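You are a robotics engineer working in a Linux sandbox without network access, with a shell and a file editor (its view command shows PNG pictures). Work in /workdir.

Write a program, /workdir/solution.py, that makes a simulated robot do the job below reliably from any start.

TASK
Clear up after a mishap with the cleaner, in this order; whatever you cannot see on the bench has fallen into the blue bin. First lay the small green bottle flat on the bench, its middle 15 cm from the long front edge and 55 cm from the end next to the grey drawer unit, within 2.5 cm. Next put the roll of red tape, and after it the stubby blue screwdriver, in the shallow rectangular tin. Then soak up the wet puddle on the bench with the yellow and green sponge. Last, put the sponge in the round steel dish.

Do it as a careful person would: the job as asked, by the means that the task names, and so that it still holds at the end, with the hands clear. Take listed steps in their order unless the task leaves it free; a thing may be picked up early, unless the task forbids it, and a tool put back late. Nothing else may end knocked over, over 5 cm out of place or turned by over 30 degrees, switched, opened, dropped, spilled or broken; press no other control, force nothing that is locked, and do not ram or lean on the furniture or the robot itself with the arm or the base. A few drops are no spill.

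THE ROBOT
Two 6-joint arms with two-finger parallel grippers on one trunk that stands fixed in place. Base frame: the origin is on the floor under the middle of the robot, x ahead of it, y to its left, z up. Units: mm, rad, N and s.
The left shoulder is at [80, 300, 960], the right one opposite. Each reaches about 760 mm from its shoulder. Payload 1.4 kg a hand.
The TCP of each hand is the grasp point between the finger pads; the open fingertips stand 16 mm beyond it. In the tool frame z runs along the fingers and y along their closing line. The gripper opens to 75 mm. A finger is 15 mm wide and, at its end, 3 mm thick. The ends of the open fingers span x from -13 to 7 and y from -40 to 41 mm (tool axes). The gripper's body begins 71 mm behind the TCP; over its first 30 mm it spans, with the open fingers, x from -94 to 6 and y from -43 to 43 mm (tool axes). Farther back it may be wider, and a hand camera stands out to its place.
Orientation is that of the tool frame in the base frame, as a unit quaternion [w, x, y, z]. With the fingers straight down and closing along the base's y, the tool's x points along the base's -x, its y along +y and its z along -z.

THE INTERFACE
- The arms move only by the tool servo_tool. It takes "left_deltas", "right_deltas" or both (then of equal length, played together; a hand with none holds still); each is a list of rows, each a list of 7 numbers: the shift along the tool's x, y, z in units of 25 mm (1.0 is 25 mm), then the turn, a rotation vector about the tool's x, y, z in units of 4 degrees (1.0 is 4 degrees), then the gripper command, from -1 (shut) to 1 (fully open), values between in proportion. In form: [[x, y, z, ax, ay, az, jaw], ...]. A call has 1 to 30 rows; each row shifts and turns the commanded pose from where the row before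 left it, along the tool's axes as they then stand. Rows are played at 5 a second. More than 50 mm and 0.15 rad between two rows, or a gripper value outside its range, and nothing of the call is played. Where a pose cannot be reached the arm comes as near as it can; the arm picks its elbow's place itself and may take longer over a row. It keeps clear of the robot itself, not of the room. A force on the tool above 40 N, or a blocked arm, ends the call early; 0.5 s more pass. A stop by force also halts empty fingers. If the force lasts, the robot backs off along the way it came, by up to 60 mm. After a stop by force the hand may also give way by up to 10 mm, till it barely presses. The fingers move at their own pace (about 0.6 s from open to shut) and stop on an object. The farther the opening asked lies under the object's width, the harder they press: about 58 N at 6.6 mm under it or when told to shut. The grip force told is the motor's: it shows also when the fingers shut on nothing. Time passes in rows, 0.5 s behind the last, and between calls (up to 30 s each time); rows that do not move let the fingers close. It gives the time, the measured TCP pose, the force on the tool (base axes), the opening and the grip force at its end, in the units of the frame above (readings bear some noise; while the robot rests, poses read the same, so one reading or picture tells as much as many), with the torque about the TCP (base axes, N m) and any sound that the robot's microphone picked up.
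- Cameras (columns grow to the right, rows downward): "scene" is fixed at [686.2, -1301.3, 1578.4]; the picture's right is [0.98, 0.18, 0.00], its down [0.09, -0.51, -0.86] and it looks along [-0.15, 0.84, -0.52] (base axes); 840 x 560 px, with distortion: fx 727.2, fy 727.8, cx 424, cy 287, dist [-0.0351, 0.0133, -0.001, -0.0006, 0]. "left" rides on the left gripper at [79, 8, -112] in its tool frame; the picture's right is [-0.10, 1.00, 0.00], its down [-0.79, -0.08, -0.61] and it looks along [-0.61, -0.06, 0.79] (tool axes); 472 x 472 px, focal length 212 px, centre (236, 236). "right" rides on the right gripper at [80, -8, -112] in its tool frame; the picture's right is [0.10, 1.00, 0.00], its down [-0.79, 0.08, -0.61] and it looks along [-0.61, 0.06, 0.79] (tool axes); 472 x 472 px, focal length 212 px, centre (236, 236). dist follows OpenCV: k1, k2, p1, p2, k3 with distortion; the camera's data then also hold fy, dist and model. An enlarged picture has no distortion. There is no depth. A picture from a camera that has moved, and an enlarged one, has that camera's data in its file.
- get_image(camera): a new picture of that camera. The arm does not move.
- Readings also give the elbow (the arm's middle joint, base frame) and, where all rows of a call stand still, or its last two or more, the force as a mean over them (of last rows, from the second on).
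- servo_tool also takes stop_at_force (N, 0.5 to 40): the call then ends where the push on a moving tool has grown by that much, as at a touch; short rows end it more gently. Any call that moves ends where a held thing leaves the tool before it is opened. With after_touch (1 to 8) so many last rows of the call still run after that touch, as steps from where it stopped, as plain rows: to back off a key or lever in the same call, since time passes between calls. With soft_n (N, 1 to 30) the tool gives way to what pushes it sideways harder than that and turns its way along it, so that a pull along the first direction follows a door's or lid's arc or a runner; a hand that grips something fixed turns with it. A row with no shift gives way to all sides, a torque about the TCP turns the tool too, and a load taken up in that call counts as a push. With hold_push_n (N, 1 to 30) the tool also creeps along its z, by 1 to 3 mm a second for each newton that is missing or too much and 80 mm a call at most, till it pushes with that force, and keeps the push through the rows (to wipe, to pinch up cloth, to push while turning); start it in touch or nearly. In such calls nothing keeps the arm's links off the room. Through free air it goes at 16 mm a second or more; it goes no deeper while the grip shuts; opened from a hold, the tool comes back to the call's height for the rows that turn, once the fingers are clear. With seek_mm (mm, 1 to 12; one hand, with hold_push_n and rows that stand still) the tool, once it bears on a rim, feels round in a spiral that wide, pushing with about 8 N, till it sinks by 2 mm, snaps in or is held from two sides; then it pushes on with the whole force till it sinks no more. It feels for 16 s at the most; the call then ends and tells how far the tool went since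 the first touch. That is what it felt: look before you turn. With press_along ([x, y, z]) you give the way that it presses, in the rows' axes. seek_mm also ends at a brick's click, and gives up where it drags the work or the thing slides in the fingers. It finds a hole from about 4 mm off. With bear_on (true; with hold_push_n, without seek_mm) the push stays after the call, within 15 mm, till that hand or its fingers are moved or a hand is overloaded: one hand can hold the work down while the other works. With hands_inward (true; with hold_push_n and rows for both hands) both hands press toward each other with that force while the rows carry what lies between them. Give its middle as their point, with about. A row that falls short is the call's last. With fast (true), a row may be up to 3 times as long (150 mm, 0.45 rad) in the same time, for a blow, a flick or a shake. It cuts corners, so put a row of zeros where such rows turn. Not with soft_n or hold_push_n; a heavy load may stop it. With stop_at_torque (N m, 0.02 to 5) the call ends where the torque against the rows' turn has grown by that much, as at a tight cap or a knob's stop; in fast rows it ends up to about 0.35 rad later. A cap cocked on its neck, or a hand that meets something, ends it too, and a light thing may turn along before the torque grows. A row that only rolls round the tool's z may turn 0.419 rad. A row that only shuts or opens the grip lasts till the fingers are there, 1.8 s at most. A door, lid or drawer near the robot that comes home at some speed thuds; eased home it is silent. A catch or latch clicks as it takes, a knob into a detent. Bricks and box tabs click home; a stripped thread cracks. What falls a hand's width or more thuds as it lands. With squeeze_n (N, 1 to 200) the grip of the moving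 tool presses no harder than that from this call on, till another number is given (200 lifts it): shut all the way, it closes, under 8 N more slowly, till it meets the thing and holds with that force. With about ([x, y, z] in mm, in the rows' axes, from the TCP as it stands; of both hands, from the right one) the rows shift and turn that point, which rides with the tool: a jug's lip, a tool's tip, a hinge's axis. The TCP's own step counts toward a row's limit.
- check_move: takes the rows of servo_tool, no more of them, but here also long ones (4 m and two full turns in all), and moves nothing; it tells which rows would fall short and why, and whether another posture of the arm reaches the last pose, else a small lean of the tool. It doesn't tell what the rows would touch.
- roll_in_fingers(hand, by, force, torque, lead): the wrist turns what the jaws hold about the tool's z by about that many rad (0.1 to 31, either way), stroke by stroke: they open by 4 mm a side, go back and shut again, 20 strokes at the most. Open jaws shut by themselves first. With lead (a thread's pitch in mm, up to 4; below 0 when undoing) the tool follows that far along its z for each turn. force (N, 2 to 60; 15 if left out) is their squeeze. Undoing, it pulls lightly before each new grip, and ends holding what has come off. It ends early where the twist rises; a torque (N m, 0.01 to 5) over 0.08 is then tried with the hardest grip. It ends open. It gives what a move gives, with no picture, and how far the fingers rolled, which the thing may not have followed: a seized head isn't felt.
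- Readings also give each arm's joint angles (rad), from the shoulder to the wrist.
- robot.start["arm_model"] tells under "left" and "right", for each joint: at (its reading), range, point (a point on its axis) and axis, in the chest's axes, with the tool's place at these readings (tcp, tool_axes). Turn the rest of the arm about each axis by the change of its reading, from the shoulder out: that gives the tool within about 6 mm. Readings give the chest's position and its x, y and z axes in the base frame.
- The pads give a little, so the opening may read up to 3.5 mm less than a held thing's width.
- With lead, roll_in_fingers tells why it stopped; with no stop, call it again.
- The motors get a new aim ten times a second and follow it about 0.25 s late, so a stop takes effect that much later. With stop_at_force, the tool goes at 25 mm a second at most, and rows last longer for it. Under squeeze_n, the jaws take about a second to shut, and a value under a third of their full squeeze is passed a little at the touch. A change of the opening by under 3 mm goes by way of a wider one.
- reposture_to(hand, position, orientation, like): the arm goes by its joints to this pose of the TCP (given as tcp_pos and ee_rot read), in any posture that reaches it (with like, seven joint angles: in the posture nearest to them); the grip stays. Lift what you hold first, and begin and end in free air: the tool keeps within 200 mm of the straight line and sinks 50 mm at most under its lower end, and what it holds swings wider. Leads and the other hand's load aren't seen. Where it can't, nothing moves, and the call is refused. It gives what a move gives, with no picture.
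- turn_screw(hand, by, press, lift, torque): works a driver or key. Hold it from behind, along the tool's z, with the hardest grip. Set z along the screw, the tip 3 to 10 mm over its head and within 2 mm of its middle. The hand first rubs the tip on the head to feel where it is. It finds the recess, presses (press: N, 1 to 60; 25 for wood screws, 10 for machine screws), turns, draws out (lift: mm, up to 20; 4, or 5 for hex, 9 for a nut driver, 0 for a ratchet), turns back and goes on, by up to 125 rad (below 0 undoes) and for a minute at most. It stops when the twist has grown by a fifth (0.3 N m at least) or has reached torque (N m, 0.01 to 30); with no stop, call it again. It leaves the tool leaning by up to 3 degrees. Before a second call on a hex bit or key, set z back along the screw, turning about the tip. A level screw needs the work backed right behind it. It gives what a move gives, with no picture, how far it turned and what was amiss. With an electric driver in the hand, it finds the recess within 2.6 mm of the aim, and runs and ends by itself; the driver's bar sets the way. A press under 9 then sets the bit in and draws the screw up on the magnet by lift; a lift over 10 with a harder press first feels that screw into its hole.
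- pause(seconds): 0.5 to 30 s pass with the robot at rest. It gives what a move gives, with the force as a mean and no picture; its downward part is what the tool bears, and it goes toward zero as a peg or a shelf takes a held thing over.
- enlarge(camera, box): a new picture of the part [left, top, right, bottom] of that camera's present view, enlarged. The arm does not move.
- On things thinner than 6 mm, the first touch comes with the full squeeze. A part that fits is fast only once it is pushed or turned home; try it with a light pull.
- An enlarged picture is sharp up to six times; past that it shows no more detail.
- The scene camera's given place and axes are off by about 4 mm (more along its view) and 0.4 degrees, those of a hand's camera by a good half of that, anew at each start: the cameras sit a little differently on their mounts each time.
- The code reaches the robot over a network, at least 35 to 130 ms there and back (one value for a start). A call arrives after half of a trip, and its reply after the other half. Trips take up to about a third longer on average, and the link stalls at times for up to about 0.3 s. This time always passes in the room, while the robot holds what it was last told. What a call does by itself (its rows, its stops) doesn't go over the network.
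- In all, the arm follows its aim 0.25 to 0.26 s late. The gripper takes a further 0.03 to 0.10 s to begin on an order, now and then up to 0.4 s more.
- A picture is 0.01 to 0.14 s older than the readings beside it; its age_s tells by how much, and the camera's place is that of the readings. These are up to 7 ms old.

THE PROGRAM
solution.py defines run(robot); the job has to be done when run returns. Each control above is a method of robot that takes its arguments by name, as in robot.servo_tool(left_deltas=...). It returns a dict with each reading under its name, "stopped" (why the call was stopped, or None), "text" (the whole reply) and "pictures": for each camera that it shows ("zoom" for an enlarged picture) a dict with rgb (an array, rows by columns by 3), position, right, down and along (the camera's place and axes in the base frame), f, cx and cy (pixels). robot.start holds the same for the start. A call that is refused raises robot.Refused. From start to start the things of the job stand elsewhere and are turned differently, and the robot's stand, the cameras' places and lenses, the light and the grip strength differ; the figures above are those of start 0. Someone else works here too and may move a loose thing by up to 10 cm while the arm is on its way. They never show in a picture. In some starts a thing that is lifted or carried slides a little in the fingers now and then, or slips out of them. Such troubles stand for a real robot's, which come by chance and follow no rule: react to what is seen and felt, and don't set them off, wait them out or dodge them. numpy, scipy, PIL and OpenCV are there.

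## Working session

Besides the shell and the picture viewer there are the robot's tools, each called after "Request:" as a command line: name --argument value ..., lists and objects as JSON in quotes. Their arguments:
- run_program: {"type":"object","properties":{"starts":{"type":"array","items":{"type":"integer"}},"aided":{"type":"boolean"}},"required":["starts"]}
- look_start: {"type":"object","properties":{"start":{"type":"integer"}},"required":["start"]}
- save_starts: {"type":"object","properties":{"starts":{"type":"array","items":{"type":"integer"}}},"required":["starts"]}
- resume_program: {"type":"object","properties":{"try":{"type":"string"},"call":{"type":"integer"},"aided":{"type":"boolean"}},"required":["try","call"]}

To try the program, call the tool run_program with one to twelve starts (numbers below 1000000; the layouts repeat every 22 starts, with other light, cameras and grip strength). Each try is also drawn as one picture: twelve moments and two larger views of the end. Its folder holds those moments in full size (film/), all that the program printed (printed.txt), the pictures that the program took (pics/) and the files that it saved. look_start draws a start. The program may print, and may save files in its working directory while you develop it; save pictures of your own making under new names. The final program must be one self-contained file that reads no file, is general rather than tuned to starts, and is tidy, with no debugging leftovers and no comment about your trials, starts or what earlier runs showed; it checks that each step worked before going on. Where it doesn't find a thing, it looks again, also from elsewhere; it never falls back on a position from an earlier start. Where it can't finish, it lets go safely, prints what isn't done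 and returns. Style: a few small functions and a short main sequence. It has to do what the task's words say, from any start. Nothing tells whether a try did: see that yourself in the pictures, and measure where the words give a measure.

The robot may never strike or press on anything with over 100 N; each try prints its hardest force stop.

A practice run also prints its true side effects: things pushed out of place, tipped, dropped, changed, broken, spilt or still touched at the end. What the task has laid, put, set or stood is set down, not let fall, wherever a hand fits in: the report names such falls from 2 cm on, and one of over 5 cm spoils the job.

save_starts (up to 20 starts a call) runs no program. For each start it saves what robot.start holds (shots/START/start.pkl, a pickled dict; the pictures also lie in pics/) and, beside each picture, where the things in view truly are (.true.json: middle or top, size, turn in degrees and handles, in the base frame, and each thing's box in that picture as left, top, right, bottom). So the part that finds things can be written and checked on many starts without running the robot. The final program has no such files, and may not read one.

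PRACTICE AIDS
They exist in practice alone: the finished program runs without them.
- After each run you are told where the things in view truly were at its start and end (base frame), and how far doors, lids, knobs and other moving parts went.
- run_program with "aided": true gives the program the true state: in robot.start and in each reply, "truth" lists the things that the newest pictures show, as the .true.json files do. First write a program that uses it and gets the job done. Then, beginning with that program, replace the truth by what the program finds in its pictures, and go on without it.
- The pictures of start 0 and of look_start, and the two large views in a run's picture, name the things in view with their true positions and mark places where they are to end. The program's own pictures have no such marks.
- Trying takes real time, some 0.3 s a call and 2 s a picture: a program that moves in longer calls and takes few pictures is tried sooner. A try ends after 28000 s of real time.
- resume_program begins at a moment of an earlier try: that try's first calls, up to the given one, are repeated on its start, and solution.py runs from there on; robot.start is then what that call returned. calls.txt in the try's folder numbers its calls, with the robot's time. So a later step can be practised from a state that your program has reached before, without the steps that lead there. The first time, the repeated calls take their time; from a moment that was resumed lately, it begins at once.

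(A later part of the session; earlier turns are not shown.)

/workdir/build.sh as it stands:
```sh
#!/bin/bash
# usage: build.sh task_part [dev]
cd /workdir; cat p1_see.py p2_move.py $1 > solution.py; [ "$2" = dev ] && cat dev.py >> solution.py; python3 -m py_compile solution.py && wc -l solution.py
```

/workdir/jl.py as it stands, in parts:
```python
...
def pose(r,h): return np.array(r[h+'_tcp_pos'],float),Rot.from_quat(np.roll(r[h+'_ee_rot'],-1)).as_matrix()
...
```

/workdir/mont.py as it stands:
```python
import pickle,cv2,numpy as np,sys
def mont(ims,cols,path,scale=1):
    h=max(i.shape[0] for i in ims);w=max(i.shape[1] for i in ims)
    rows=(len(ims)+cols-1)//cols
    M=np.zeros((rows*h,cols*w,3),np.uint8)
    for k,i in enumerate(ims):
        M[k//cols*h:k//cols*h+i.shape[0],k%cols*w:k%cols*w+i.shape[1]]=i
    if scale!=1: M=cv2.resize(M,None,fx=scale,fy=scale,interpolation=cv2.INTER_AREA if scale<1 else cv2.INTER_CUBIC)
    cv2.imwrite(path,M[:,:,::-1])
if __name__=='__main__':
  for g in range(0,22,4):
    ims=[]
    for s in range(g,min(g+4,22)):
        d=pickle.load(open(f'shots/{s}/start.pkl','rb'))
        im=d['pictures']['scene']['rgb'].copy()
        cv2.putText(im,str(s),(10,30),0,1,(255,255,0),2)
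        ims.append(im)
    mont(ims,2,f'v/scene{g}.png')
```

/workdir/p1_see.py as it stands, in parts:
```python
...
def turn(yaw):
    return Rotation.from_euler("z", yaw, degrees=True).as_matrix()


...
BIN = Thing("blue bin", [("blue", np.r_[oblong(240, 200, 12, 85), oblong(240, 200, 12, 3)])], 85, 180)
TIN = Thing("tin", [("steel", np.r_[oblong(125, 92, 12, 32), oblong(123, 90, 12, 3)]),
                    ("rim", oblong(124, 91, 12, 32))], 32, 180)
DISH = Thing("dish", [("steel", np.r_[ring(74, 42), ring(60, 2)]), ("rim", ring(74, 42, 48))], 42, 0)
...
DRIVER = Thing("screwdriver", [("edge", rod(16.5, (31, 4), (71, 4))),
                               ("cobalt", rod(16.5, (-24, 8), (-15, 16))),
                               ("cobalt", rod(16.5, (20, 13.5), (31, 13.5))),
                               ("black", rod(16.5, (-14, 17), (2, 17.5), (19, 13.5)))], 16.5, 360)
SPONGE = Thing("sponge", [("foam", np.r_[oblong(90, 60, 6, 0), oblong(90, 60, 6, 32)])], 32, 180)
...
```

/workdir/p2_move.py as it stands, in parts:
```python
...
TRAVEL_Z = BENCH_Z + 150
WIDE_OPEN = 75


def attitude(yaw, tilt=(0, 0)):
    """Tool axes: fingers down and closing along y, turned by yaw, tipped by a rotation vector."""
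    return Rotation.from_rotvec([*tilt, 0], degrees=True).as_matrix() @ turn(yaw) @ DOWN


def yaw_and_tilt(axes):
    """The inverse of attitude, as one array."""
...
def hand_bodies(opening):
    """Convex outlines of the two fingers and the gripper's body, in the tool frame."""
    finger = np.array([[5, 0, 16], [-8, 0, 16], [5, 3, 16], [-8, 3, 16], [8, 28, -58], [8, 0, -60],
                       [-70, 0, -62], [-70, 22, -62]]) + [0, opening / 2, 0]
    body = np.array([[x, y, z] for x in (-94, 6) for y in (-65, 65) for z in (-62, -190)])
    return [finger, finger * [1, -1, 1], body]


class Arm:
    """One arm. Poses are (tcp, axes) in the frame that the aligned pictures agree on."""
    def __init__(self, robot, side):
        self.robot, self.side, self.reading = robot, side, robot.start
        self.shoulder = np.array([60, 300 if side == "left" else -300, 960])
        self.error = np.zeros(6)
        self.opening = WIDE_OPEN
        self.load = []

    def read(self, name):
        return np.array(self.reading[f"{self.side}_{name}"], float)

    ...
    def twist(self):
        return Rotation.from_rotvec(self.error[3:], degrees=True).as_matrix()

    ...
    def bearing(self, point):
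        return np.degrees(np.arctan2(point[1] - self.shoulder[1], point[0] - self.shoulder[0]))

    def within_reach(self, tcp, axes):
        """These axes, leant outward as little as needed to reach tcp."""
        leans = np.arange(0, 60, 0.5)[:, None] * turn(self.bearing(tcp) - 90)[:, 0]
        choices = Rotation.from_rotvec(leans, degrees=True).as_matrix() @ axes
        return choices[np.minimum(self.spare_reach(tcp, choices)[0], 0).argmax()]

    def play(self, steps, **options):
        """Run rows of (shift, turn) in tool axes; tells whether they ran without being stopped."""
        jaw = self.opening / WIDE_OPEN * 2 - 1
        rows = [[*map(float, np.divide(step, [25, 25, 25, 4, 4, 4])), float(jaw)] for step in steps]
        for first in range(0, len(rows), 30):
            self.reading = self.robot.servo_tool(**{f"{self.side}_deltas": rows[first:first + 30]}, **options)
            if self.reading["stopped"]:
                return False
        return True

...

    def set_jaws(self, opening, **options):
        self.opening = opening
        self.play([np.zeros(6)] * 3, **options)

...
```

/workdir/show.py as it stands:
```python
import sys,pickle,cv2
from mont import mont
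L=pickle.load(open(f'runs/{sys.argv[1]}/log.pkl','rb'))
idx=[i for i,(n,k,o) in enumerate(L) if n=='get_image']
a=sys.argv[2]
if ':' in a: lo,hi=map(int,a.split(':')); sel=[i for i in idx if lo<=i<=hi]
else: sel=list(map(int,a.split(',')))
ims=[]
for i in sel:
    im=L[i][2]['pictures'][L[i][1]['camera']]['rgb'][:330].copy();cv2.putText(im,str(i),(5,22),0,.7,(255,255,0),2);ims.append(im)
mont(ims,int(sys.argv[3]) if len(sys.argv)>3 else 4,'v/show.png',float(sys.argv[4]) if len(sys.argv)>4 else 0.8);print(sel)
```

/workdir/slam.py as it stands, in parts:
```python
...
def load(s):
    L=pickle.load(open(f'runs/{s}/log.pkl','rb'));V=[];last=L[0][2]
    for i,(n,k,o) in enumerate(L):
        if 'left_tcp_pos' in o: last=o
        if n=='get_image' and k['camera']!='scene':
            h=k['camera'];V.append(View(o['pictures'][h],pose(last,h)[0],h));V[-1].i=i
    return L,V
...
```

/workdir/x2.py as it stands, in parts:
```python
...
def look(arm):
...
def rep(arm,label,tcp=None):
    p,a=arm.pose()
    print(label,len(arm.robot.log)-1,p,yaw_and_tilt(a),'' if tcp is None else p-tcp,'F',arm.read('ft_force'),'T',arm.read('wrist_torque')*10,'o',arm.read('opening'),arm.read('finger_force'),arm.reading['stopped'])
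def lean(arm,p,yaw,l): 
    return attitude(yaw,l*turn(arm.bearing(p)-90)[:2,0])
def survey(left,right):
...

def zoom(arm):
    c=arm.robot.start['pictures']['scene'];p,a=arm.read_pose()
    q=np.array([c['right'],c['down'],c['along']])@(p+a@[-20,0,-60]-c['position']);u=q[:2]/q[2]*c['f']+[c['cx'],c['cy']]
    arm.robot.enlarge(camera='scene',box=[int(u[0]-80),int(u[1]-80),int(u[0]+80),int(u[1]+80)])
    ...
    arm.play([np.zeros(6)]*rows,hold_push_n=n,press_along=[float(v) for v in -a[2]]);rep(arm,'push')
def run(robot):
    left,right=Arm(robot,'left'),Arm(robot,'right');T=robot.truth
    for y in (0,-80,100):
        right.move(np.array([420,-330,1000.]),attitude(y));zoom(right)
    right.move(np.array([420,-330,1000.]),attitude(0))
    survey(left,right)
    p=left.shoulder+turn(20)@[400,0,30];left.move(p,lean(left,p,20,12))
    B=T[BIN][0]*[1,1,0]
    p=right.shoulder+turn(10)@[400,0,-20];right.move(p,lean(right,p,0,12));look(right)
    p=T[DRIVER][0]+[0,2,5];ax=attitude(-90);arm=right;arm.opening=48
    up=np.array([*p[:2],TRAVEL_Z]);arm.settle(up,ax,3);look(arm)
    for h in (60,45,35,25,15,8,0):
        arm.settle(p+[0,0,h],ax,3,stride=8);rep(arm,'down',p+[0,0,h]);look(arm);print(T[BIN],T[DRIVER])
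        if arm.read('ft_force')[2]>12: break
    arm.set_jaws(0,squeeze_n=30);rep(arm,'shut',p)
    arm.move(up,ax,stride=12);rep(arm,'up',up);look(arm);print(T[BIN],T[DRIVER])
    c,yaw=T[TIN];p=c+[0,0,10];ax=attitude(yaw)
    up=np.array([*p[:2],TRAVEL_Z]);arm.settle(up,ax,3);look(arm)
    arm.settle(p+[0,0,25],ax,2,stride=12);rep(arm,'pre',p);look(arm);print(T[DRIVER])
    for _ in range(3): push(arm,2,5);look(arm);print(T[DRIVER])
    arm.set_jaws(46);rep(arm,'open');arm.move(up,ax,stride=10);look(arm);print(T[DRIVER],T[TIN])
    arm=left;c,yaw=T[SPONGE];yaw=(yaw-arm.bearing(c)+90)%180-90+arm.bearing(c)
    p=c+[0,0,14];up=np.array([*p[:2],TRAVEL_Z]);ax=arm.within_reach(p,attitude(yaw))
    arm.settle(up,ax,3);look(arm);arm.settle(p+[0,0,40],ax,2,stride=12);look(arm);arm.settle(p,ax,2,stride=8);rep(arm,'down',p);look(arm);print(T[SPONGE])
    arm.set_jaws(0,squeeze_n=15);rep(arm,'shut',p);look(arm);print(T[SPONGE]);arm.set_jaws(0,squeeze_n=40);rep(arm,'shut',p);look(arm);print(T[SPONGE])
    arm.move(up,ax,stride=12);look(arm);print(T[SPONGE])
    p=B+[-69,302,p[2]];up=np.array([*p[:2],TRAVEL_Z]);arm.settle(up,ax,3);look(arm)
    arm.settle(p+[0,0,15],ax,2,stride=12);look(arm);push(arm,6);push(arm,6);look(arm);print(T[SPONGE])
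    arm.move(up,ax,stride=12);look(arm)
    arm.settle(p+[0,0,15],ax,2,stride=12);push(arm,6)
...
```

```bash
cd /workdir && python3 - <<'E'
from jl import *
L=pickle.load(open('runs/006_start1/log.pkl','rb'))
prev=pose(L[77][2],'left')
for i in range(79,117):
    n,k,o=L[i]
    if n=='servo_tool':
        p,A=pose(o,'left')
        if 'left_deltas' in k:
            r=np.array(k['left_deltas']);print(i,len(r),'cmd',(prev[1]@r.sum(0)[:3]*25).round(0),(prev[1]@r.sum(0)[3:6]*4).round(1),'got',(p-prev[0]).round(0),Rot.from_matrix(A@prev[1].T).as_rotvec(degrees=True).round(1),p,o['left_ft_force'],np.degrees(o['left_joint angles'])[[0,1,3,4,5,6]].round(1))
        prev=p,A
print(L[80][2]['text'][-500:])
print(L[99][2]['text'][-300:])
E
```

```text
80 15 cmd [ 271. -336. -106.] [ -8.1 -25.8 -23.6] got [ 180. -319.  -22.] [ -8.1 -17.  -18.9] [602.1 109.4 953.4] [-5.0, 2.0, 0.4] [16.8 62.9 17.6 68.7 86.8 21.7]
81 4 cmd [ 20. -80. -42.] [-2.2 -8.7 -3.8] got [ 20. -78. -40.] [-1.9 -8.  -3.7] [621.8  31.4 913.2] [-6.9, 3.4, -0.2] [23.7 62.4 31.6 47.1 89.4 23.8]
82 2 cmd [-4. -2. -3.] [-0.3 -0.7 -0.1] got [ -6.  -2. -27.] [ 0.5  1.3 -0.3] [616.   29.4 885.9] [13.9, -6.3, 1.1] [24.1 61.4 39.  42.1 89.4 23.9]
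83 1 cmd [ 1.  1. 24.] [-0.8 -2.   0.2] got [ 1.  0. 28.] [-0.8 -2.2  0.3] [616.9  29.9 913.7] [1.3, -0.4, -0.5] [24.1 58.2 39.9 42.  89.6 24.1]
84 2 cmd [ 1. -1. -4.] [ 0.1  0.2 -0.1] got [-1. -1.  1.] [ 0.1 -0.  -0.1] [616.3  28.9 914.8] [-1.1, 1.4, -1.0] [24.3 58.1 39.8 42.2 89.8 24.1]
85 2 cmd [ 2.  0. -5.] [-0.1  0.2 -0. ] got [0. 0. 0.] [-0.2 -0.1 -0.1] [616.7  29.3 915.3] [-5.6, 3.5, -0.8] [24.2 58.1 39.8 42.  89.7 24.1]
87 7 cmd [  8.  -6. -78.] [ 1.2  4.8 -0.7] got [ 11.  -8. -70.] [ 0.7  3.2 -0.4] [627.6  21.8 845.8] [-1.5, 0.1, 1.0] [24.2 70.  31.  42.1 88.8 24.1]
88 2 cmd [ -8.   7. -10.] [ 0.4  1.6 -0.4] got [-10.   6. -24.] [ 1.   2.7 -0.5] [617.5  28.  821.6] [10.8, -5.5, 0.0] [23.9 69.5 36.4 40.1 88.4 23.7]
89 2 cmd [ 1.  2. 15.] [-0.6 -1.1  0.1] got [-2.  3. 11.] [-0.1 -0.2  0.1] [615.1  30.6 832.4] [14.0, -5.8, -1.0] [23.8 67.  39.1 39.7 88.3 23.7]
90 1 cmd [ 4. -1.  5.] [-0.4 -0.9 -0. ] got [3. 1. 6.] [-0.6 -0.7 -0.3] [617.9  31.6 838.1] [-3.2, 0.4, -0.9] [23.4 66.4 39.2 39.3 87.6 23.4]
91 1 cmd [ 1. -2. -1.] [ 0.2 -0.2  0.3] got [ 5. -4. 10.] [-0.5 -1.6  0.3] [623.3  27.9 847.6] [10.4, -4.1, -0.6] [23.6 66.4 37.9 39.  88.  23.6]
92 1 cmd [ -4.   1. -11.] [ 0.7  1.4 -0. ] got [-2.  1. -3.] [ 0.3  0.6 -0. ] [621.3  29.1 844.4] [3.7, -1.1, 1.5] [23.6 66.5 38.  39.3 88.  23.7]
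94 6 cmd [  2.  -3. -48.] [ 0.9  1.4 -0. ] got [  5.  -0. -38.] [1.4 0.4 0.6] [626.   28.7 806.3] [-12.8, 6.5, 3.4] [23.8 71.5 36.3 37.  89.4 23.7]
95 2 cmd [ -5.   0. -10.] [-0.5  1.  -0.6] got [ -1.   3. -13.] [ 0.2  0.4 -0.1] [624.8  32.  793.7] [9.6, -3.8, 5.2] [23.6 71.9 38.2 35.2 89.2 23.4]
96 1 cmd [-5. -2.  3.] [-0.6  0.6 -0.5] got [-2. -1.  0.] [-0.3  0.4 -0.3] [623.2  30.7 794. ] [-1.4, 2.0, 0.6] [23.6 72.1 37.7 35.9 88.6 23.4]
97 1 cmd [-3. -1.  2.] [-0.3  0.2 -0.2] got [-1.  1.  0.] [-0.2 -0.4 -0.1] [622.6  31.3 794. ] [-1.5, 1.1, 4.2] [23.5 70.6 40.8 33.7 88.5 23.3]
98 1 cmd [-2. -2.  2.] [-0.1  0.6 -0.1] got [-2. -1.  0.] [-0.2  0.4 -0.1] [620.8  30.5 794.4] [-2.2, 3.3, 0.9] [23.6 70.4 41.  34.  88.3 23.4]
99 1 cmd [-1. -1.  2.] [0.1 0.2 0. ] got [-9. -2.  0.] [-0.3  2.  -1. ] [611.7  28.4 794.5] [-9.1, 5.7, -0.3] [23.8 70.3 40.6 36.2 86.9 23.4]
101 3 cmd [0. 0. 0.] [0. 0. 0.] got [-6. -5. -2.] [-0.7  1.3 -0.1] [605.9  23.2 792.3] [-5.3, 2.5, 1.0] [24.1 70.4 40.9 36.7 85.9 24.2]
103 3 cmd [0. 0. 0.] [0. 0. 0.] got [-0.  0. -0.] [ 0.1 -0.  -0.2] [605.8  23.4 792.2] [-2.9, 0.9, -0.3] [24.1 70.4 40.9 36.7 86.  23.9]
105 11 cmd [ 15.  11. 124.] [-1.5 -9.   1.5] got [  5.   9. 109.] [-1.  -7.1  1.3] [610.7  32.5 901.1] [13.3, -6.7, 0.3] [23.7 56.7 45.3 39.1 88.  23.5]
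107 6 cmd [-162.   78.   -2.] [1.8 4.  0.2] got [-161.   78.   10.] [1.7 3.4 0.4] [449.6 110.7 910.9] [5.8, -4.0, 1.0] [ 22.9  15.4 107.9  21.6  88.   23. ]
108 1 cmd [2. 5. 7.] [ 0.1  0.6 -0.1] got [-1.  6.  0.] [0.4 0.9 0.2] [448.2 116.9 910.9] [-0.4, -0.4, -3.7] [ 22.1  15.2 107.8  22.8  87.7  22.5]
109 1 cmd [ 3. -1.  7.] [-0.3 -0.3 -0.4] got [ 6. -2. 10.] [-0.6 -0.9 -0.3] [454.5 115.1 921.4] [-1.8, -0.7, -1.9] [ 21.8  15.3 105.7  23.9  87.1  22.2]
110 1 cmd [-3. -0. -4.] [ 0.3  0.6 -0.1] got [-2. -1. -1.] [ 0.3  0.4 -0.3] [452.4 114.5 920.1] [-3.8, 2.4, -1.7] [ 22.1  15.3 105.6  24.4  87.2  22.1]
112 10 cmd [   2.   -7. -109.] [0.7 0.7 0.2] got [   3.   -6. -101.] [ 0.4  0.2 -0. ] [455.8 108.9 819. ] [0.4, 1.1, 2.8] [ 22.8  26.8 115.1   3.7  87.8  22.5]
113 1 cmd [-6.  5. -8.] [0.4 0.5 0.2] got [-6.  3. -9.] [0.3 0.4 0.3] [449.8 112.1 810.2] [0.0, 0.7, 2.3] [ 22.8  27.1 117.    2.1  88.1  22.7]
114 1 cmd [0. 3. 1.] [ 0.1  0.  -0. ] got [ 0.  2. -0.] [0.1 0.  0.1] [450.3 114.2 810. ] [0.1, -0.4, 1.8] [ 22.5  27.1 117.    2.1  88.   22.4]
116 8 cmd [0. 0. 0.] [0. 0. 0.] got [  2.  -1. -22.] [-0.1 -0.2 -0.1] [451.8 112.8 788.1] [-2.6, 0.8, 4.6] [ 22.6  30.6 117.9  -2.5  88.1  22.5]
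 short by 26.0 mm and 0.035 rad)
right_tcp_pos: [501.7, -404.6, 871.3]
right_ee_rot: [-0.027, 0.813, -0.581, 0.035]
right_ft_force: [-1.0, -0.7, 0.9]
right_wrist_torque: [0.05, 0.05, 0.02]
right_opening: 45.4
right_finger_force: 0.1
right_joint angles: [-0.152, 0.597, 0.0, 1.491, 0.967, 1.555, -2.051]
right_elbow: [228.6, -327.3, 1175.7]
left joints allow a turn about the tool's z of: [0.0, -0.175]
chest position: [-0.1, 0.0, 960.0]
chest axes: [[1.0, 0.0, 0.0], [0.0, 1.0, 0.0], [0.0, 0.0, 1.0]]
g: 45.4
right_finger_force: 0.1
right_joint angles: [-0.15, 0.599, 0.0, 1.491, 0.967, 1.557, -2.051]
right_elbow: [226.9, -326.1, 1177.1]
left joints allow a turn about the tool's z of: [2.443, -1.571]
chest position: [-0.1, 0.0, 960.0]
chest axes: [[1.0, 0.0, 0.0], [0.0, 1.0, 0.0], [0.0, 0.0, 1.0]]
```

```bash
cd /workdir
python3 - <<'E'
s=open('/workdir/p2_move.py').read()
old=s[s.index('    def play'):s.index('    def set_jaws')]
new='''    def jacobian(self, joints):
        """How the tool shifts and turns, in its own axes, for one degree of each joint."""
        model = {name: np.array(value) for name, value in self.robot.start["arm_model"][self.side].items()}
        tcp, axes, columns = model["tcp"], model["tool_axes"].T, []
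        for point, axis, angle in reversed(list(zip(model["point"], model["axis"], joints - model["at"]))):
            columns.insert(0, np.r_[np.radians(np.cross(axis, tcp - point)) @ axes, axis @ axes])
            spin = Rotation.from_rotvec(axis * angle).as_matrix()
            tcp, axes = point + spin @ (tcp - point), spin @ axes
        return np.array(columns).T

    def step(self, here, there):
        """The shift and turn from one pose to another, in the tool's axes as they are read."""
        swing = Rotation.from_matrix(here[1].T @ there[1]).as_rotvec(degrees=True)
        return np.r_[(there[0] - here[0]) @ self.twist().T @ here[1], swing]

    def play(self, steps, damping=0.01, **options):
        """Run steps, leading each joint by its friction; tells whether they ran without a stop."""
        joints, rows = self.read("joint angles"), []
        for step in steps:
            jacobian = self.jacobian(joints)
            motion = np.linalg.solve(jacobian.T @ jacobian + damping * np.eye(7), jacobian.T @ step)
            lead = np.clip(self.lead + 5 * motion, -FRICTION_LAG, FRICTION_LAG)
            row = jacobian @ (motion + lead - self.lead) / [25, 25, 25, 4, 4, 4]
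            rows.append([*row.tolist(), float(self.opening / WIDE_OPEN * 2 - 1)])
            joints, self.lead = joints + np.radians(motion), lead
        for first in range(0, len(rows), 30):
            self.reading = self.robot.servo_tool(**{f"{self.side}_deltas": rows[first:first + 30]}, **options)
            if self.reading["stopped"]:
                return False
        return True

    def move(self, tcp, axes, stride=25):
        """Go along a straight line, leaning outward where the reach demands it."""
        here, steps = self.pose(), []
        start, end = np.r_[here[0], yaw_and_tilt(here[1])], np.r_[tcp, yaw_and_tilt(axes)]
        count = int(max(np.linalg.norm((end - start)[:3]) / stride, np.linalg.norm((end - start)[3:]) / 4)) + 1
        for way in np.linspace(start, end, count + 1)[1:]:
            there = way[:3], self.within_reach(way[:3], attitude(way[3], way[4:]))
            step = self.step(here, there)
            pieces = int(np.linalg.norm(step[3:]) / 6) + 1
            steps += [step / pieces] * pieces
            here = there
        return self.play(steps)

    def settle(self, tcp, axes, stride=25, tolerance=2.0):
        """Move, then trim what is left over; tells whether nothing was in the way."""
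        free = self.move(tcp, axes, stride)
        for _ in range(5):
            free = free and self.read("ft_force")[2] < 10
            if not free or np.linalg.norm(self.pose()[0] - tcp) < tolerance:
                break
            free = self.play([self.step(self.pose(), (tcp, self.within_reach(tcp, axes))) / 2] * 2, damping=1.0)
        return free

'''
s=s.replace(old,new).replace("WIDE_OPEN = 75\n","WIDE_OPEN = 75\nFRICTION_LAG = np.array([0.2, 0.7, 0, 0.3, 0.15, 0.3, 0.25])  # degrees, shoulder to wrist\n").replace("self.error = np.zeros(6)\n","self.error = np.zeros(6)\n        self.lead = np.zeros(7)\n")
old=s[s.index('    finger = np.array'):s.index('    return [finger')]
new='''    finger = np.array([[7, 0, 16], [-10, 0, 16], [7, 3, 16], [-10, 3, 16], [8, 0, -60], [8, 28, -58],
                       [-88, 0, -60], [-88, 24, -60]]) + [0, opening / 2, 0]
    body = np.array([[x, y, z] for x in (-94, 6) for y in (-55, 55) for z in (-62, -190)])
'''
s=s.replace(old,new)
open('/workdir/p2_move.py','w').write(s)
x=open('/workdir/x2.py').read()
x=x[:x.index('def zoom')]
x+='''
def run(robot):
    left,right=Arm(robot,'left'),Arm(robot,'right');T=robot.truth
    survey(left,right)
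    B=T[BIN][0]*[1,1,0]
    def over(arm,c,z,l=0,yaw=0):
        p=np.array([*c[:2],z]);ax=arm.within_reach(p,lean(arm,p,arm.bearing(p)+yaw,l));arm.move(p,ax);rep(arm,'over',p);look(arm);return p,ax
    over(left,T[SPONGE][0]-turn(left.bearing(T[SPONGE][0]))@[60,0,0],940)
    c=T[SPONGE][0];p=c+[0,0,14];ax=left.within_reach(p,attitude(left.bearing(p)));
    for h in (110,50):
        left.move(p+[0,0,h],ax,15);rep(left,'move',p+[0,0,h]);n=len(robot.log);left.settle(p+[0,0,h],ax);rep(left,'settle %d'%(len(robot.log)-n),p+[0,0,h]);look(left)
    left.move(p+[0,0,120],ax,15);rep(left,'up',p+[0,0,120])
    over(left,B+[-69,302,0],910)
    over(left,T[DISH][0],940)
    over(left,T[DISH][0]*[1,0,0]+B*[0,1,0]+[-30,660,0],940)
    over(right,T[TIN][0],940)
    over(right,B+[-20,0,0],940)
    p,ax=over(right,T[DRIVER][0]+[25,-15,0],910,0,-100)
    for h in (-40,-70):
        right.move(p+[0,0,h],ax,15);rep(right,'move',p+[0,0,h]);n=len(robot.log);right.settle(p+[0,0,h],ax);rep(right,'settle %d'%(len(robot.log)-n),p+[0,0,h]);look(right)
    right.move(p,ax,15);rep(right,'up',p)
'''
open('/workdir/x4.py','w').write(x)
E
./build.sh x4.py dev; python3 show.py 006_start1 9:20 3 0.9
```

```text
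488 solution.py
[10, 12, 14, 16, 18, 20]
```

View /workdir/v/show.png

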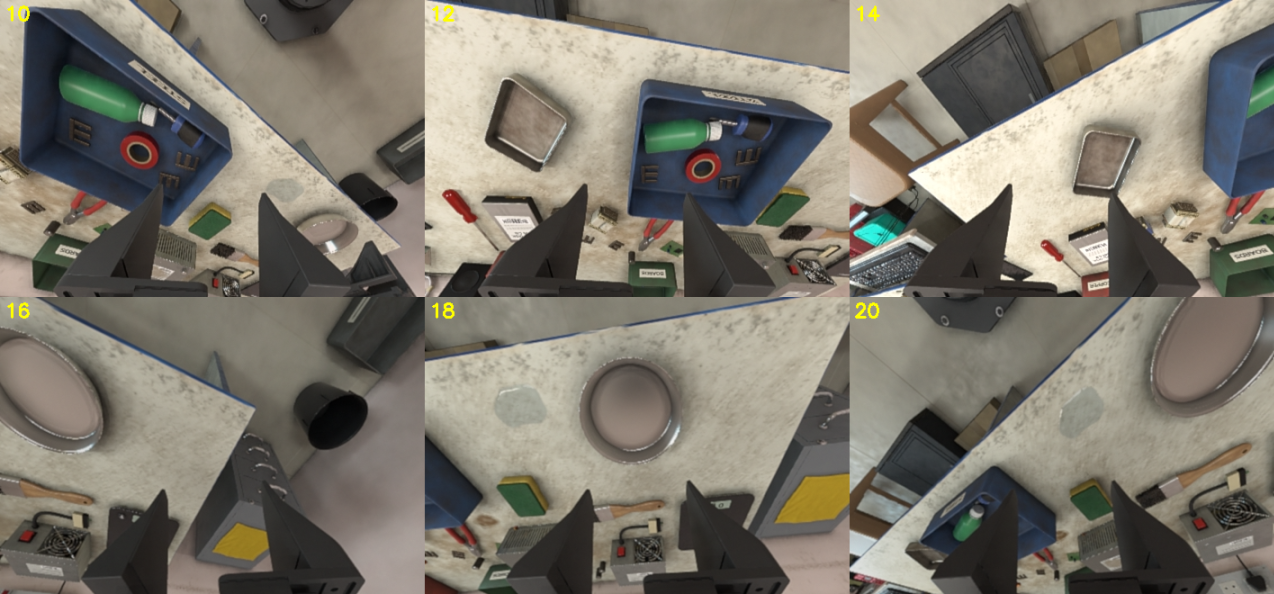

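Request:
run_program --starts '[0,7,9,12,17,20,27,33,36,35]' --aided true

```text
start 0: the program ran to its end; ended at 63 s after 45 calls; force stops 0; side effects: none; picture: runs/008_start0/film.png
truly, at the start (base frame, mm): cleaner bottle middle [534.0, -229.0, 786.0], turned -166.0 degrees; wide bench top top [650.0, -120.0, 760.0], turned -90.0 degrees; insulating tape middle [591.0, -168.0, 773.0], turned -90.0 degrees; cleaner tin middle [603.0, -484.0, 776.0], turned -100.0 degrees; stubby screwdriver middle [510.0, -140.0, 780.0], turned -90.0 degrees; sponge middle [658.0, 113.0, 776.0]; screw dish middle [616.0, 317.0, 781.0], turned -5.0 degrees; bottle cap middle [521.0, -179.0, 786.0], turned -166.0 degrees; steel bin middle [570.0, -180.0, 802.0], turned -90.0 degrees; core offcut middle [625.0, -261.0, 767.0], turned 8.0 degrees; core offcut middle [564.0, -90.0, 767.0], turned 109.0 degrees; core offcut middle [624.0, -96.0, 767.0], turned -71.0 degrees; choke core middle [756.0, -347.0, 778.0], turned -125.0 degrees; copper coil middle [752.0, -360.0, 778.0], turned -125.0 degrees; dust brush middle [750.0, 230.0, 768.0], turned -86.0 degrees; copper coil middle [766.0, -339.0, 778.0], turned -125.0 degrees
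truly, at the end (base frame, mm): cleaner bottle middle [534.0, -229.0, 786.0], turned -166.0 degrees; wide bench top top [650.0, -120.0, 760.0], turned -90.0 degrees; insulating tape middle [591.0, -168.0, 773.0], turned -90.0 degrees; cleaner tin middle [603.0, -484.0, 776.0], turned -100.0 degrees; stubby screwdriver middle [510.0, -140.0, 780.0], turned -90.0 degrees; sponge middle [658.0, 113.0, 776.0]; screw dish middle [616.0, 317.0, 781.0], turned -5.0 degrees; bottle cap middle [521.0, -179.0, 786.0], turned -166.0 degrees; steel bin middle [570.0, -180.0, 802.0], turned -90.0 degrees; core offcut middle [564.0, -90.0, 767.0], turned 109.0 degrees; core offcut middle [624.0, -96.0, 767.0], turned -71.0 degrees; core offcut middle [625.0, -261.0, 767.0], turned 8.0 degrees; scrap scale tare button middle [754.0, 410.0, 779.0], slid to -0.0 (shut 0.0, open 2.0); scrap scale middle [840.0, 465.0, 769.0], turned -90.0 degrees; pliers middle [804.0, -228.0, 768.0], turned -15.0 degrees; thumb screw middle [792.0, 50.0, 849.0], turned -90.0 degrees
truly, parts that move: scrap scale tare button slides from 0 (shut) to 2 (open) mm: -0 at the start, -0 to -0 on the way, -0 at the end; supply rocker switch turns from -11 (shut) to 11 (open) degrees: -11 at the start, -11 to -11 on the way, -11 at the end; supply fan wheel turns from 0 (shut) to 360 (open) degrees: 0 at the start, 0 to 0 on the way, 0 at the end
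look left [657.4 115.3 900.1] err [-2.9  2.3  2.8 -0.1 -2.2 -1.3] [50, 31, 26]
move 19 [658.9 113.2 843.9] [-17.3 -12.2 -38.9] [0.9 0.2 3.9] F [-9.4  3.  -0.2] T [ 0.5 -0.1  0.1] o 74.9 0.1 None
settle 1 20 [658.1 113.5 838.5] [-17.6 -12.1 -38.6] [ 0.1  0.5 -1.5] F [-4.2  2.3  0.8] T [0.1 0.  0.3] o 74.9 0.1 None
  look left [659.3 113.2 840. ] err [-1.7  2.   4.3 -0.  -1.8 -1.4] [50, 50, 33, 31]
up 22 [657.7 112.9 906.5] [-17.2 -12.7 -41.7] [-0.3 -0.1 -3.5] F [-0.5  1.  -2.1] T [ 0.2 -0.7 -0.3] o 74.9 0.1 None
over 23 [502.3 123.1 911.9] [-22.1  -4.1 -10.6] [1.3 1.1 1.9] F [-5.9  2.  -2. ] T [ 0.1 -0.8  0.1] o 74.9 0.0 None
  look left [505.4 119.7 907.3] err [ 1.4 -1.4 -0.3 -1.1 -1.8 -1.1] [50, 50, 50, 50]
over 25 [616.6 316.  941.3] [  2.    0.8 -29.9] [ 0.6 -1.   1.3] F [6.  0.4 2.1] T [0.6 0.8 0.2] o 74.9 0.0 None
  look left [611.8 317.5 944. ] err [-3.4  0.1  2.4 -0.1 -1.8 -1.5] [50, 50, 50, 50]
over 27 [585.  479.9 940.6] [ 19.   10.4 -29.5] [-1.  -0.1  0.6] F [-6.8 -2.2 -1.1] T [ 0.1  0.6 -0.1] o 74.9 0.1 None
  look left [584.9 481.4 941.5] err [-3.5  1.6  3.3  0.2 -1.9 -1.5] [50, 50, 50, 23]
over 29 [ 603.9 -482.9  944.2] [-18.9 -11.1 -32.4] [0.9 1.1 4.2] F [ 6.8 -2.8  2.6] T [1.  1.  0.3] o 74.9 0.0 None
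  look right [ 601.2 -482.2  945.7] err [-0.6  0.7  1.8  1.7 -1.2 -1.5] [50, 50]
over 31 [ 551.4 -180.7  941.6] [ 13.8   5.  -19.3] [ 1.4 -0.7  1.6] F [-9.  -3.1 -2.7] T [-0.3 -1.   0.3] o 74.9 0.0 None
  look right [ 550.9 -179.6  941.9] err [-1.1  1.8  2.1  0.8 -0.9 -1.8] [50, 50, 50, 50]
over 33 [ 535.4 -130.8  910. ] [-79.5   1.6  -4. ] [0.4 0.2 0. ] F [6.8 0.4 1.8] T [-0.1  0.8  0.5] o 74.9 0.1 None
  look right [ 536.6 -134.   909.2] err [ 0.1 -1.4  1.3  0.2 -0.8 -2. ] [21, 27]
move 35 [ 534.3 -129.2  871.7] [-80.2   1.2  -3.1] [-0.7  1.8  1.7] F [-4.1 -1.8 -1.3] T [-0.8 -0.4  0.6] o 74.9 0.0 None
settle 4 39 [ 533.9 -130.   870.3] [-80.    1.6  -3.8] [-1.1  1.   0.3] F [ 0.1 -0.1  1.8] T [ 0.2  0.2 -0.5] o 74.9 0.0 None
  look right [ 534.3 -130.4  870.7] err [ 0.5 -1.8  1.7  0.3 -0.8 -2. ] [50, 20]
move 41 [ 535.  -131.4  839.5] [-80.7   1.   -3.3] [-0.  -0.4 -0.5] F [-7.6 -2.1  0.1] T [0.7 0.1 0.5] o 74.9 0.1 None
settle 2 43 [ 534.8 -130.7  841.9] [-80.1   1.6  -3.7] [-0.2  0.3  1.9] F [-2.8 -0.3 -1.9] T [-0.5 -0.3 -0.4] o 74.9 0.0 None
  look right [ 534.3 -130.2  841.6] err [ 0.  -1.3  1.4  0.2 -0.8 -1.9] [50, 50]
up 45 [ 536.7 -132.5  908.8] [-80.6   1.5  -4.2] [ 1.7 -1.5 -1.2] F [-0.5  0.7 -1.4] T [-0.1 -0.4  0.1] o 74.9 0.1 None

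start 7: the program ran to its end; ended at 75 s after 55 calls; force stops 0; side effects: none; picture: runs/008_start7/film.png
truly, at the start (base frame, mm): cleaner bottle middle [534.0, -229.0, 786.0], turned -166.0 degrees; insulating tape middle [591.0, -168.0, 773.0], turned -90.0 degrees; cleaner tin middle [499.0, -388.0, 776.0], turned 41.0 degrees; stubby screwdriver middle [510.0, -140.0, 780.0], turned -90.0 degrees; sponge middle [688.0, 18.0, 776.0]; screw dish middle [619.0, 375.0, 781.0], turned 97.0 degrees; bottle cap middle [521.0, -179.0, 786.0], turned -166.0 degrees; steel bin middle [570.0, -180.0, 802.0], turned -90.0 degrees; core offcut middle [625.0, -261.0, 767.0], turned 8.0 degrees; core offcut middle [564.0, -90.0, 767.0], turned 109.0 degrees; core offcut middle [624.0, -96.0, 767.0], turned -71.0 degrees; choke core middle [756.0, -347.0, 778.0], turned -125.0 degrees; copper coil middle [752.0, -360.0, 778.0], turned -125.0 degrees; dust brush middle [750.0, 230.0, 768.0], turned -86.0 degrees; copper coil middle [766.0, -339.0, 778.0], turned -125.0 degrees; steel yoke middle [781.0, -365.0, 778.0], turned -125.0 degrees
truly, at the end (base frame, mm): cleaner bottle middle [534.0, -229.0, 786.0], turned -166.0 degrees; wide bench top top [650.0, -120.0, 760.0], turned -90.0 degrees; insulating tape middle [591.0, -168.0, 773.0], turned -90.0 degrees; cleaner tin middle [499.0, -388.0, 776.0], turned 41.0 degrees; stubby screwdriver middle [510.0, -140.0, 780.0], turned -90.0 degrees; sponge middle [688.0, 18.0, 776.0]; screw dish middle [619.0, 375.0, 781.0], turned 97.0 degrees; bottle cap middle [521.0, -179.0, 786.0], turned -166.0 degrees; steel bin middle [570.0, -180.0, 802.0], turned -90.0 degrees; core offcut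 middle [564.0, -90.0, 767.0], turned 109.0 degrees; core offcut middle [624.0, -96.0, 767.0], turned -71.0 degrees; core offcut middle [625.0, -261.0, 767.0], turned 8.0 degrees; scrap scale tare button middle [754.0, 410.0, 779.0], slid to -0.0 (shut 0.0, open 2.0); scrap scale middle [840.0, 465.0, 769.0], turned -90.0 degrees; pliers middle [804.0, -228.0, 768.0], turned -15.0 degrees; thumb screw middle [792.0, 50.0, 849.0], turned -90.0 degrees
truly, parts that move: scrap scale tare button slides from 0 (shut) to 2 (open) mm: -0 at the start, -0 to -0 on the way, -0 at the end; dead supply fan wheel turns from 0 (shut) to 360 (open) degrees: 0 at the start, 0 to 0 on the way, 0 at the end; supply fan wheel turns from 0 (shut) to 360 (open) degrees: 0 at the start, 0 to 0 on the way, 0 at the end; supply rocker switch turns from -11 (shut) to 11 (open) degrees: -11 at the start, -11 to -11 on the way, -11 at the end
ft [689.2  19.6 895.9] err [ 3.4  4.8 -3.4  0.7  0.9  2.6] [48]
move 20 [687.3  15.8 844. ] [-24.1 -21.6 -48. ] [-0.7 -2.2  4. ] F [-13.6   7.1   0.2] T [-0.4  0.   0.2] o 74.9 0.0 None
settle 6 26 [689.7  17.  846.6] [-24.3 -21.7 -47.9] [ 1.7 -1.   6.6] F [-4.2  1.9 -2.2] T [-0.4 -0.4 -0.3] o 74.9 0.0 None
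  look left [692.7  21.4 846.3] err [ 6.4  9.2 -3.7  0.5  1.4  2.8] [41]
up 28 [689.8  19.1 908.8] [-24.  -22.6 -50.7] [ 1.8  1.1 -1.2] F [12.4 -5.  -0.1] T [-0.2 -0.3 -0.3] o 74.9 0.0 None
over 29 [500.2 121.7 908.9] [-21.7  -2.7  -7.4] [-0.8 -0.3 -1.1] F [ 9.7 -4.6  2.7] T [-0.5  0.4 -0.1] o 74.9 0.0 None
  look left [492.8 115.2 912. ] err [-1.   2.7 -0.6  1.   0.2  2.6] [50, 23, 50]
over 31 [621.9 373.8 943.8] [  7.8   4.4 -30.8] [ 2.9 -1.2  3.8] F [-13.6  -0.9  -4.1] T [ 0.5 -0.8 -0.3] o 74.9 0.1 None
  look left [605.6 352.4 937.1] err [-17.3 -18.7  -7.3   3.   -4.6   5.1] [50, 43, 50, 50]
over 33 [589.3 480.5 938.6] [ 19.   13.3 -38.2] [ 0.3  0.5 -1.4] F [4.9 1.5 1.7] T [-0.1  0.5  0.9] o 74.9 0.1 None
  look left [587.6 485.4 941.4] err [-19.  -13.8  -4.5   1.8  -4.2   4.7] [50, 15, 24]
over 35 [ 501.1 -388.2  941. ] [-11.6  -1.   -5.6] [ 2.1 -0.2  1. ] F [-12.1   2.1  -3.4] T [-0.6 -0.7  0.4] o 75.1 0.1 None
  look right [ 502.2 -389.   941.6] err [-1.  -2.6 -0.6  0.4  0.5  1.8] [50, 50, 23]
over 37 [ 551.6 -181.9  942.8] [ 13.9   4.6 -17.6] [ 1.6 -1.9  2.8] F [4.3 0.5 1.7] T [-0.2  0.4  0. ] o 75.1 0.2 None
  look right [ 551.2 -180.3  941.1] err [-1.4 -1.  -2.3 -1.   0.2  1.7] [50, 50, 50, 14]
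over 39 [ 532.9 -130.4  910.2] [-79.5   1.   -2.3] [-2.1  0.6  0.2] F [6.6 1.5 3.2] T [-0.6  0.5  0.9] o 75.1 0.0 None
  look right [ 536.1 -126.5  911.5] err [ 1.8  2.9 -1.   0.5 -0.4  1.5] [19, 32]
move 41 [ 536.4 -130.2  878.5] [-80.3   1.   -2.3] [1.4 0.8 8.5] F [-0.2  0.6  2.4] T [-0.1  0.8  0.1] o 75.1 0.0 None
settle 6 47 [ 533.3 -133.2  864.5] [-80.5   0.6  -1.8] [-1.7 -2.2 -5.5] F [6.7 2.2 1.4] T [-0.2  0.5 -0.6] o 75.1 0.0 None
  look right [ 532.4 -130.7  864.1] err [ 0.9  5.4 -1.4  0.7 -0.2  1.7] [50, 18, 24]
move 49 [ 536.1 -130.4  839.7] [-80.6   0.6  -1.9] [ 1.1  0.6 -0.3] F [4.7 1.  1.8] T [-0.3  0.5  0.7] o 75.1 0.0 None
settle 4 53 [ 536.2 -130.1  839. ] [-80.5   1.   -2.4] [ 1.2  0.9 -1. ] F [ 5.   1.3 -1.4] T [-0.8  0.3 -0.2] o 75.1 0.1 None
  look right [ 536.6 -130.6  838.1] err [ 1.3  4.9 -2.3  0.7 -0.2  1.7] [50, 50]
up 55 [ 535.7 -130.1  914.7] [-80.4   1.   -3.9] [0.7 0.9 4.7] F [6.4 1.5 0.7] T [ 0.6 -0.4  0. ] o 75.1 0.2 None

start 9: the program ran to its end; ended at 67 s after 46 calls; force stops 0; side effects: none; picture: runs/008_start9/film.png
truly, at the start (base frame, mm): cleaner bottle middle [434.0, -229.0, 786.0], turned -166.0 degrees; insulating tape middle [491.0, -168.0, 773.0], turned -90.0 degrees; cleaner tin middle [480.0, -546.0, 776.0], turned -68.0 degrees; stubby screwdriver middle [410.0, -140.0, 780.0], turned -90.0 degrees; sponge middle [596.0, 52.0, 776.0]; screw dish middle [496.0, 314.0, 781.0], turned -58.0 degrees; bottle cap middle [421.0, -179.0, 786.0], turned -166.0 degrees; steel bin middle [470.0, -180.0, 802.0], turned -90.0 degrees; core offcut middle [525.0, -261.0, 767.0], turned 8.0 degrees; core offcut middle [464.0, -90.0, 767.0], turned 109.0 degrees; core offcut middle [524.0, -96.0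, 767.0], turned -71.0 degrees; choke core middle [656.0, -347.0, 778.0], turned -125.0 degrees; copper coil middle [652.0, -360.0, 778.0], turned -125.0 degrees; dust brush middle [650.0, 230.0, 768.0], turned -86.0 degrees; copper coil middle [666.0, -339.0, 778.0], turned -125.0 degrees; steel yoke middle [681.0, -365.0, 778.0], turned -125.0 degrees
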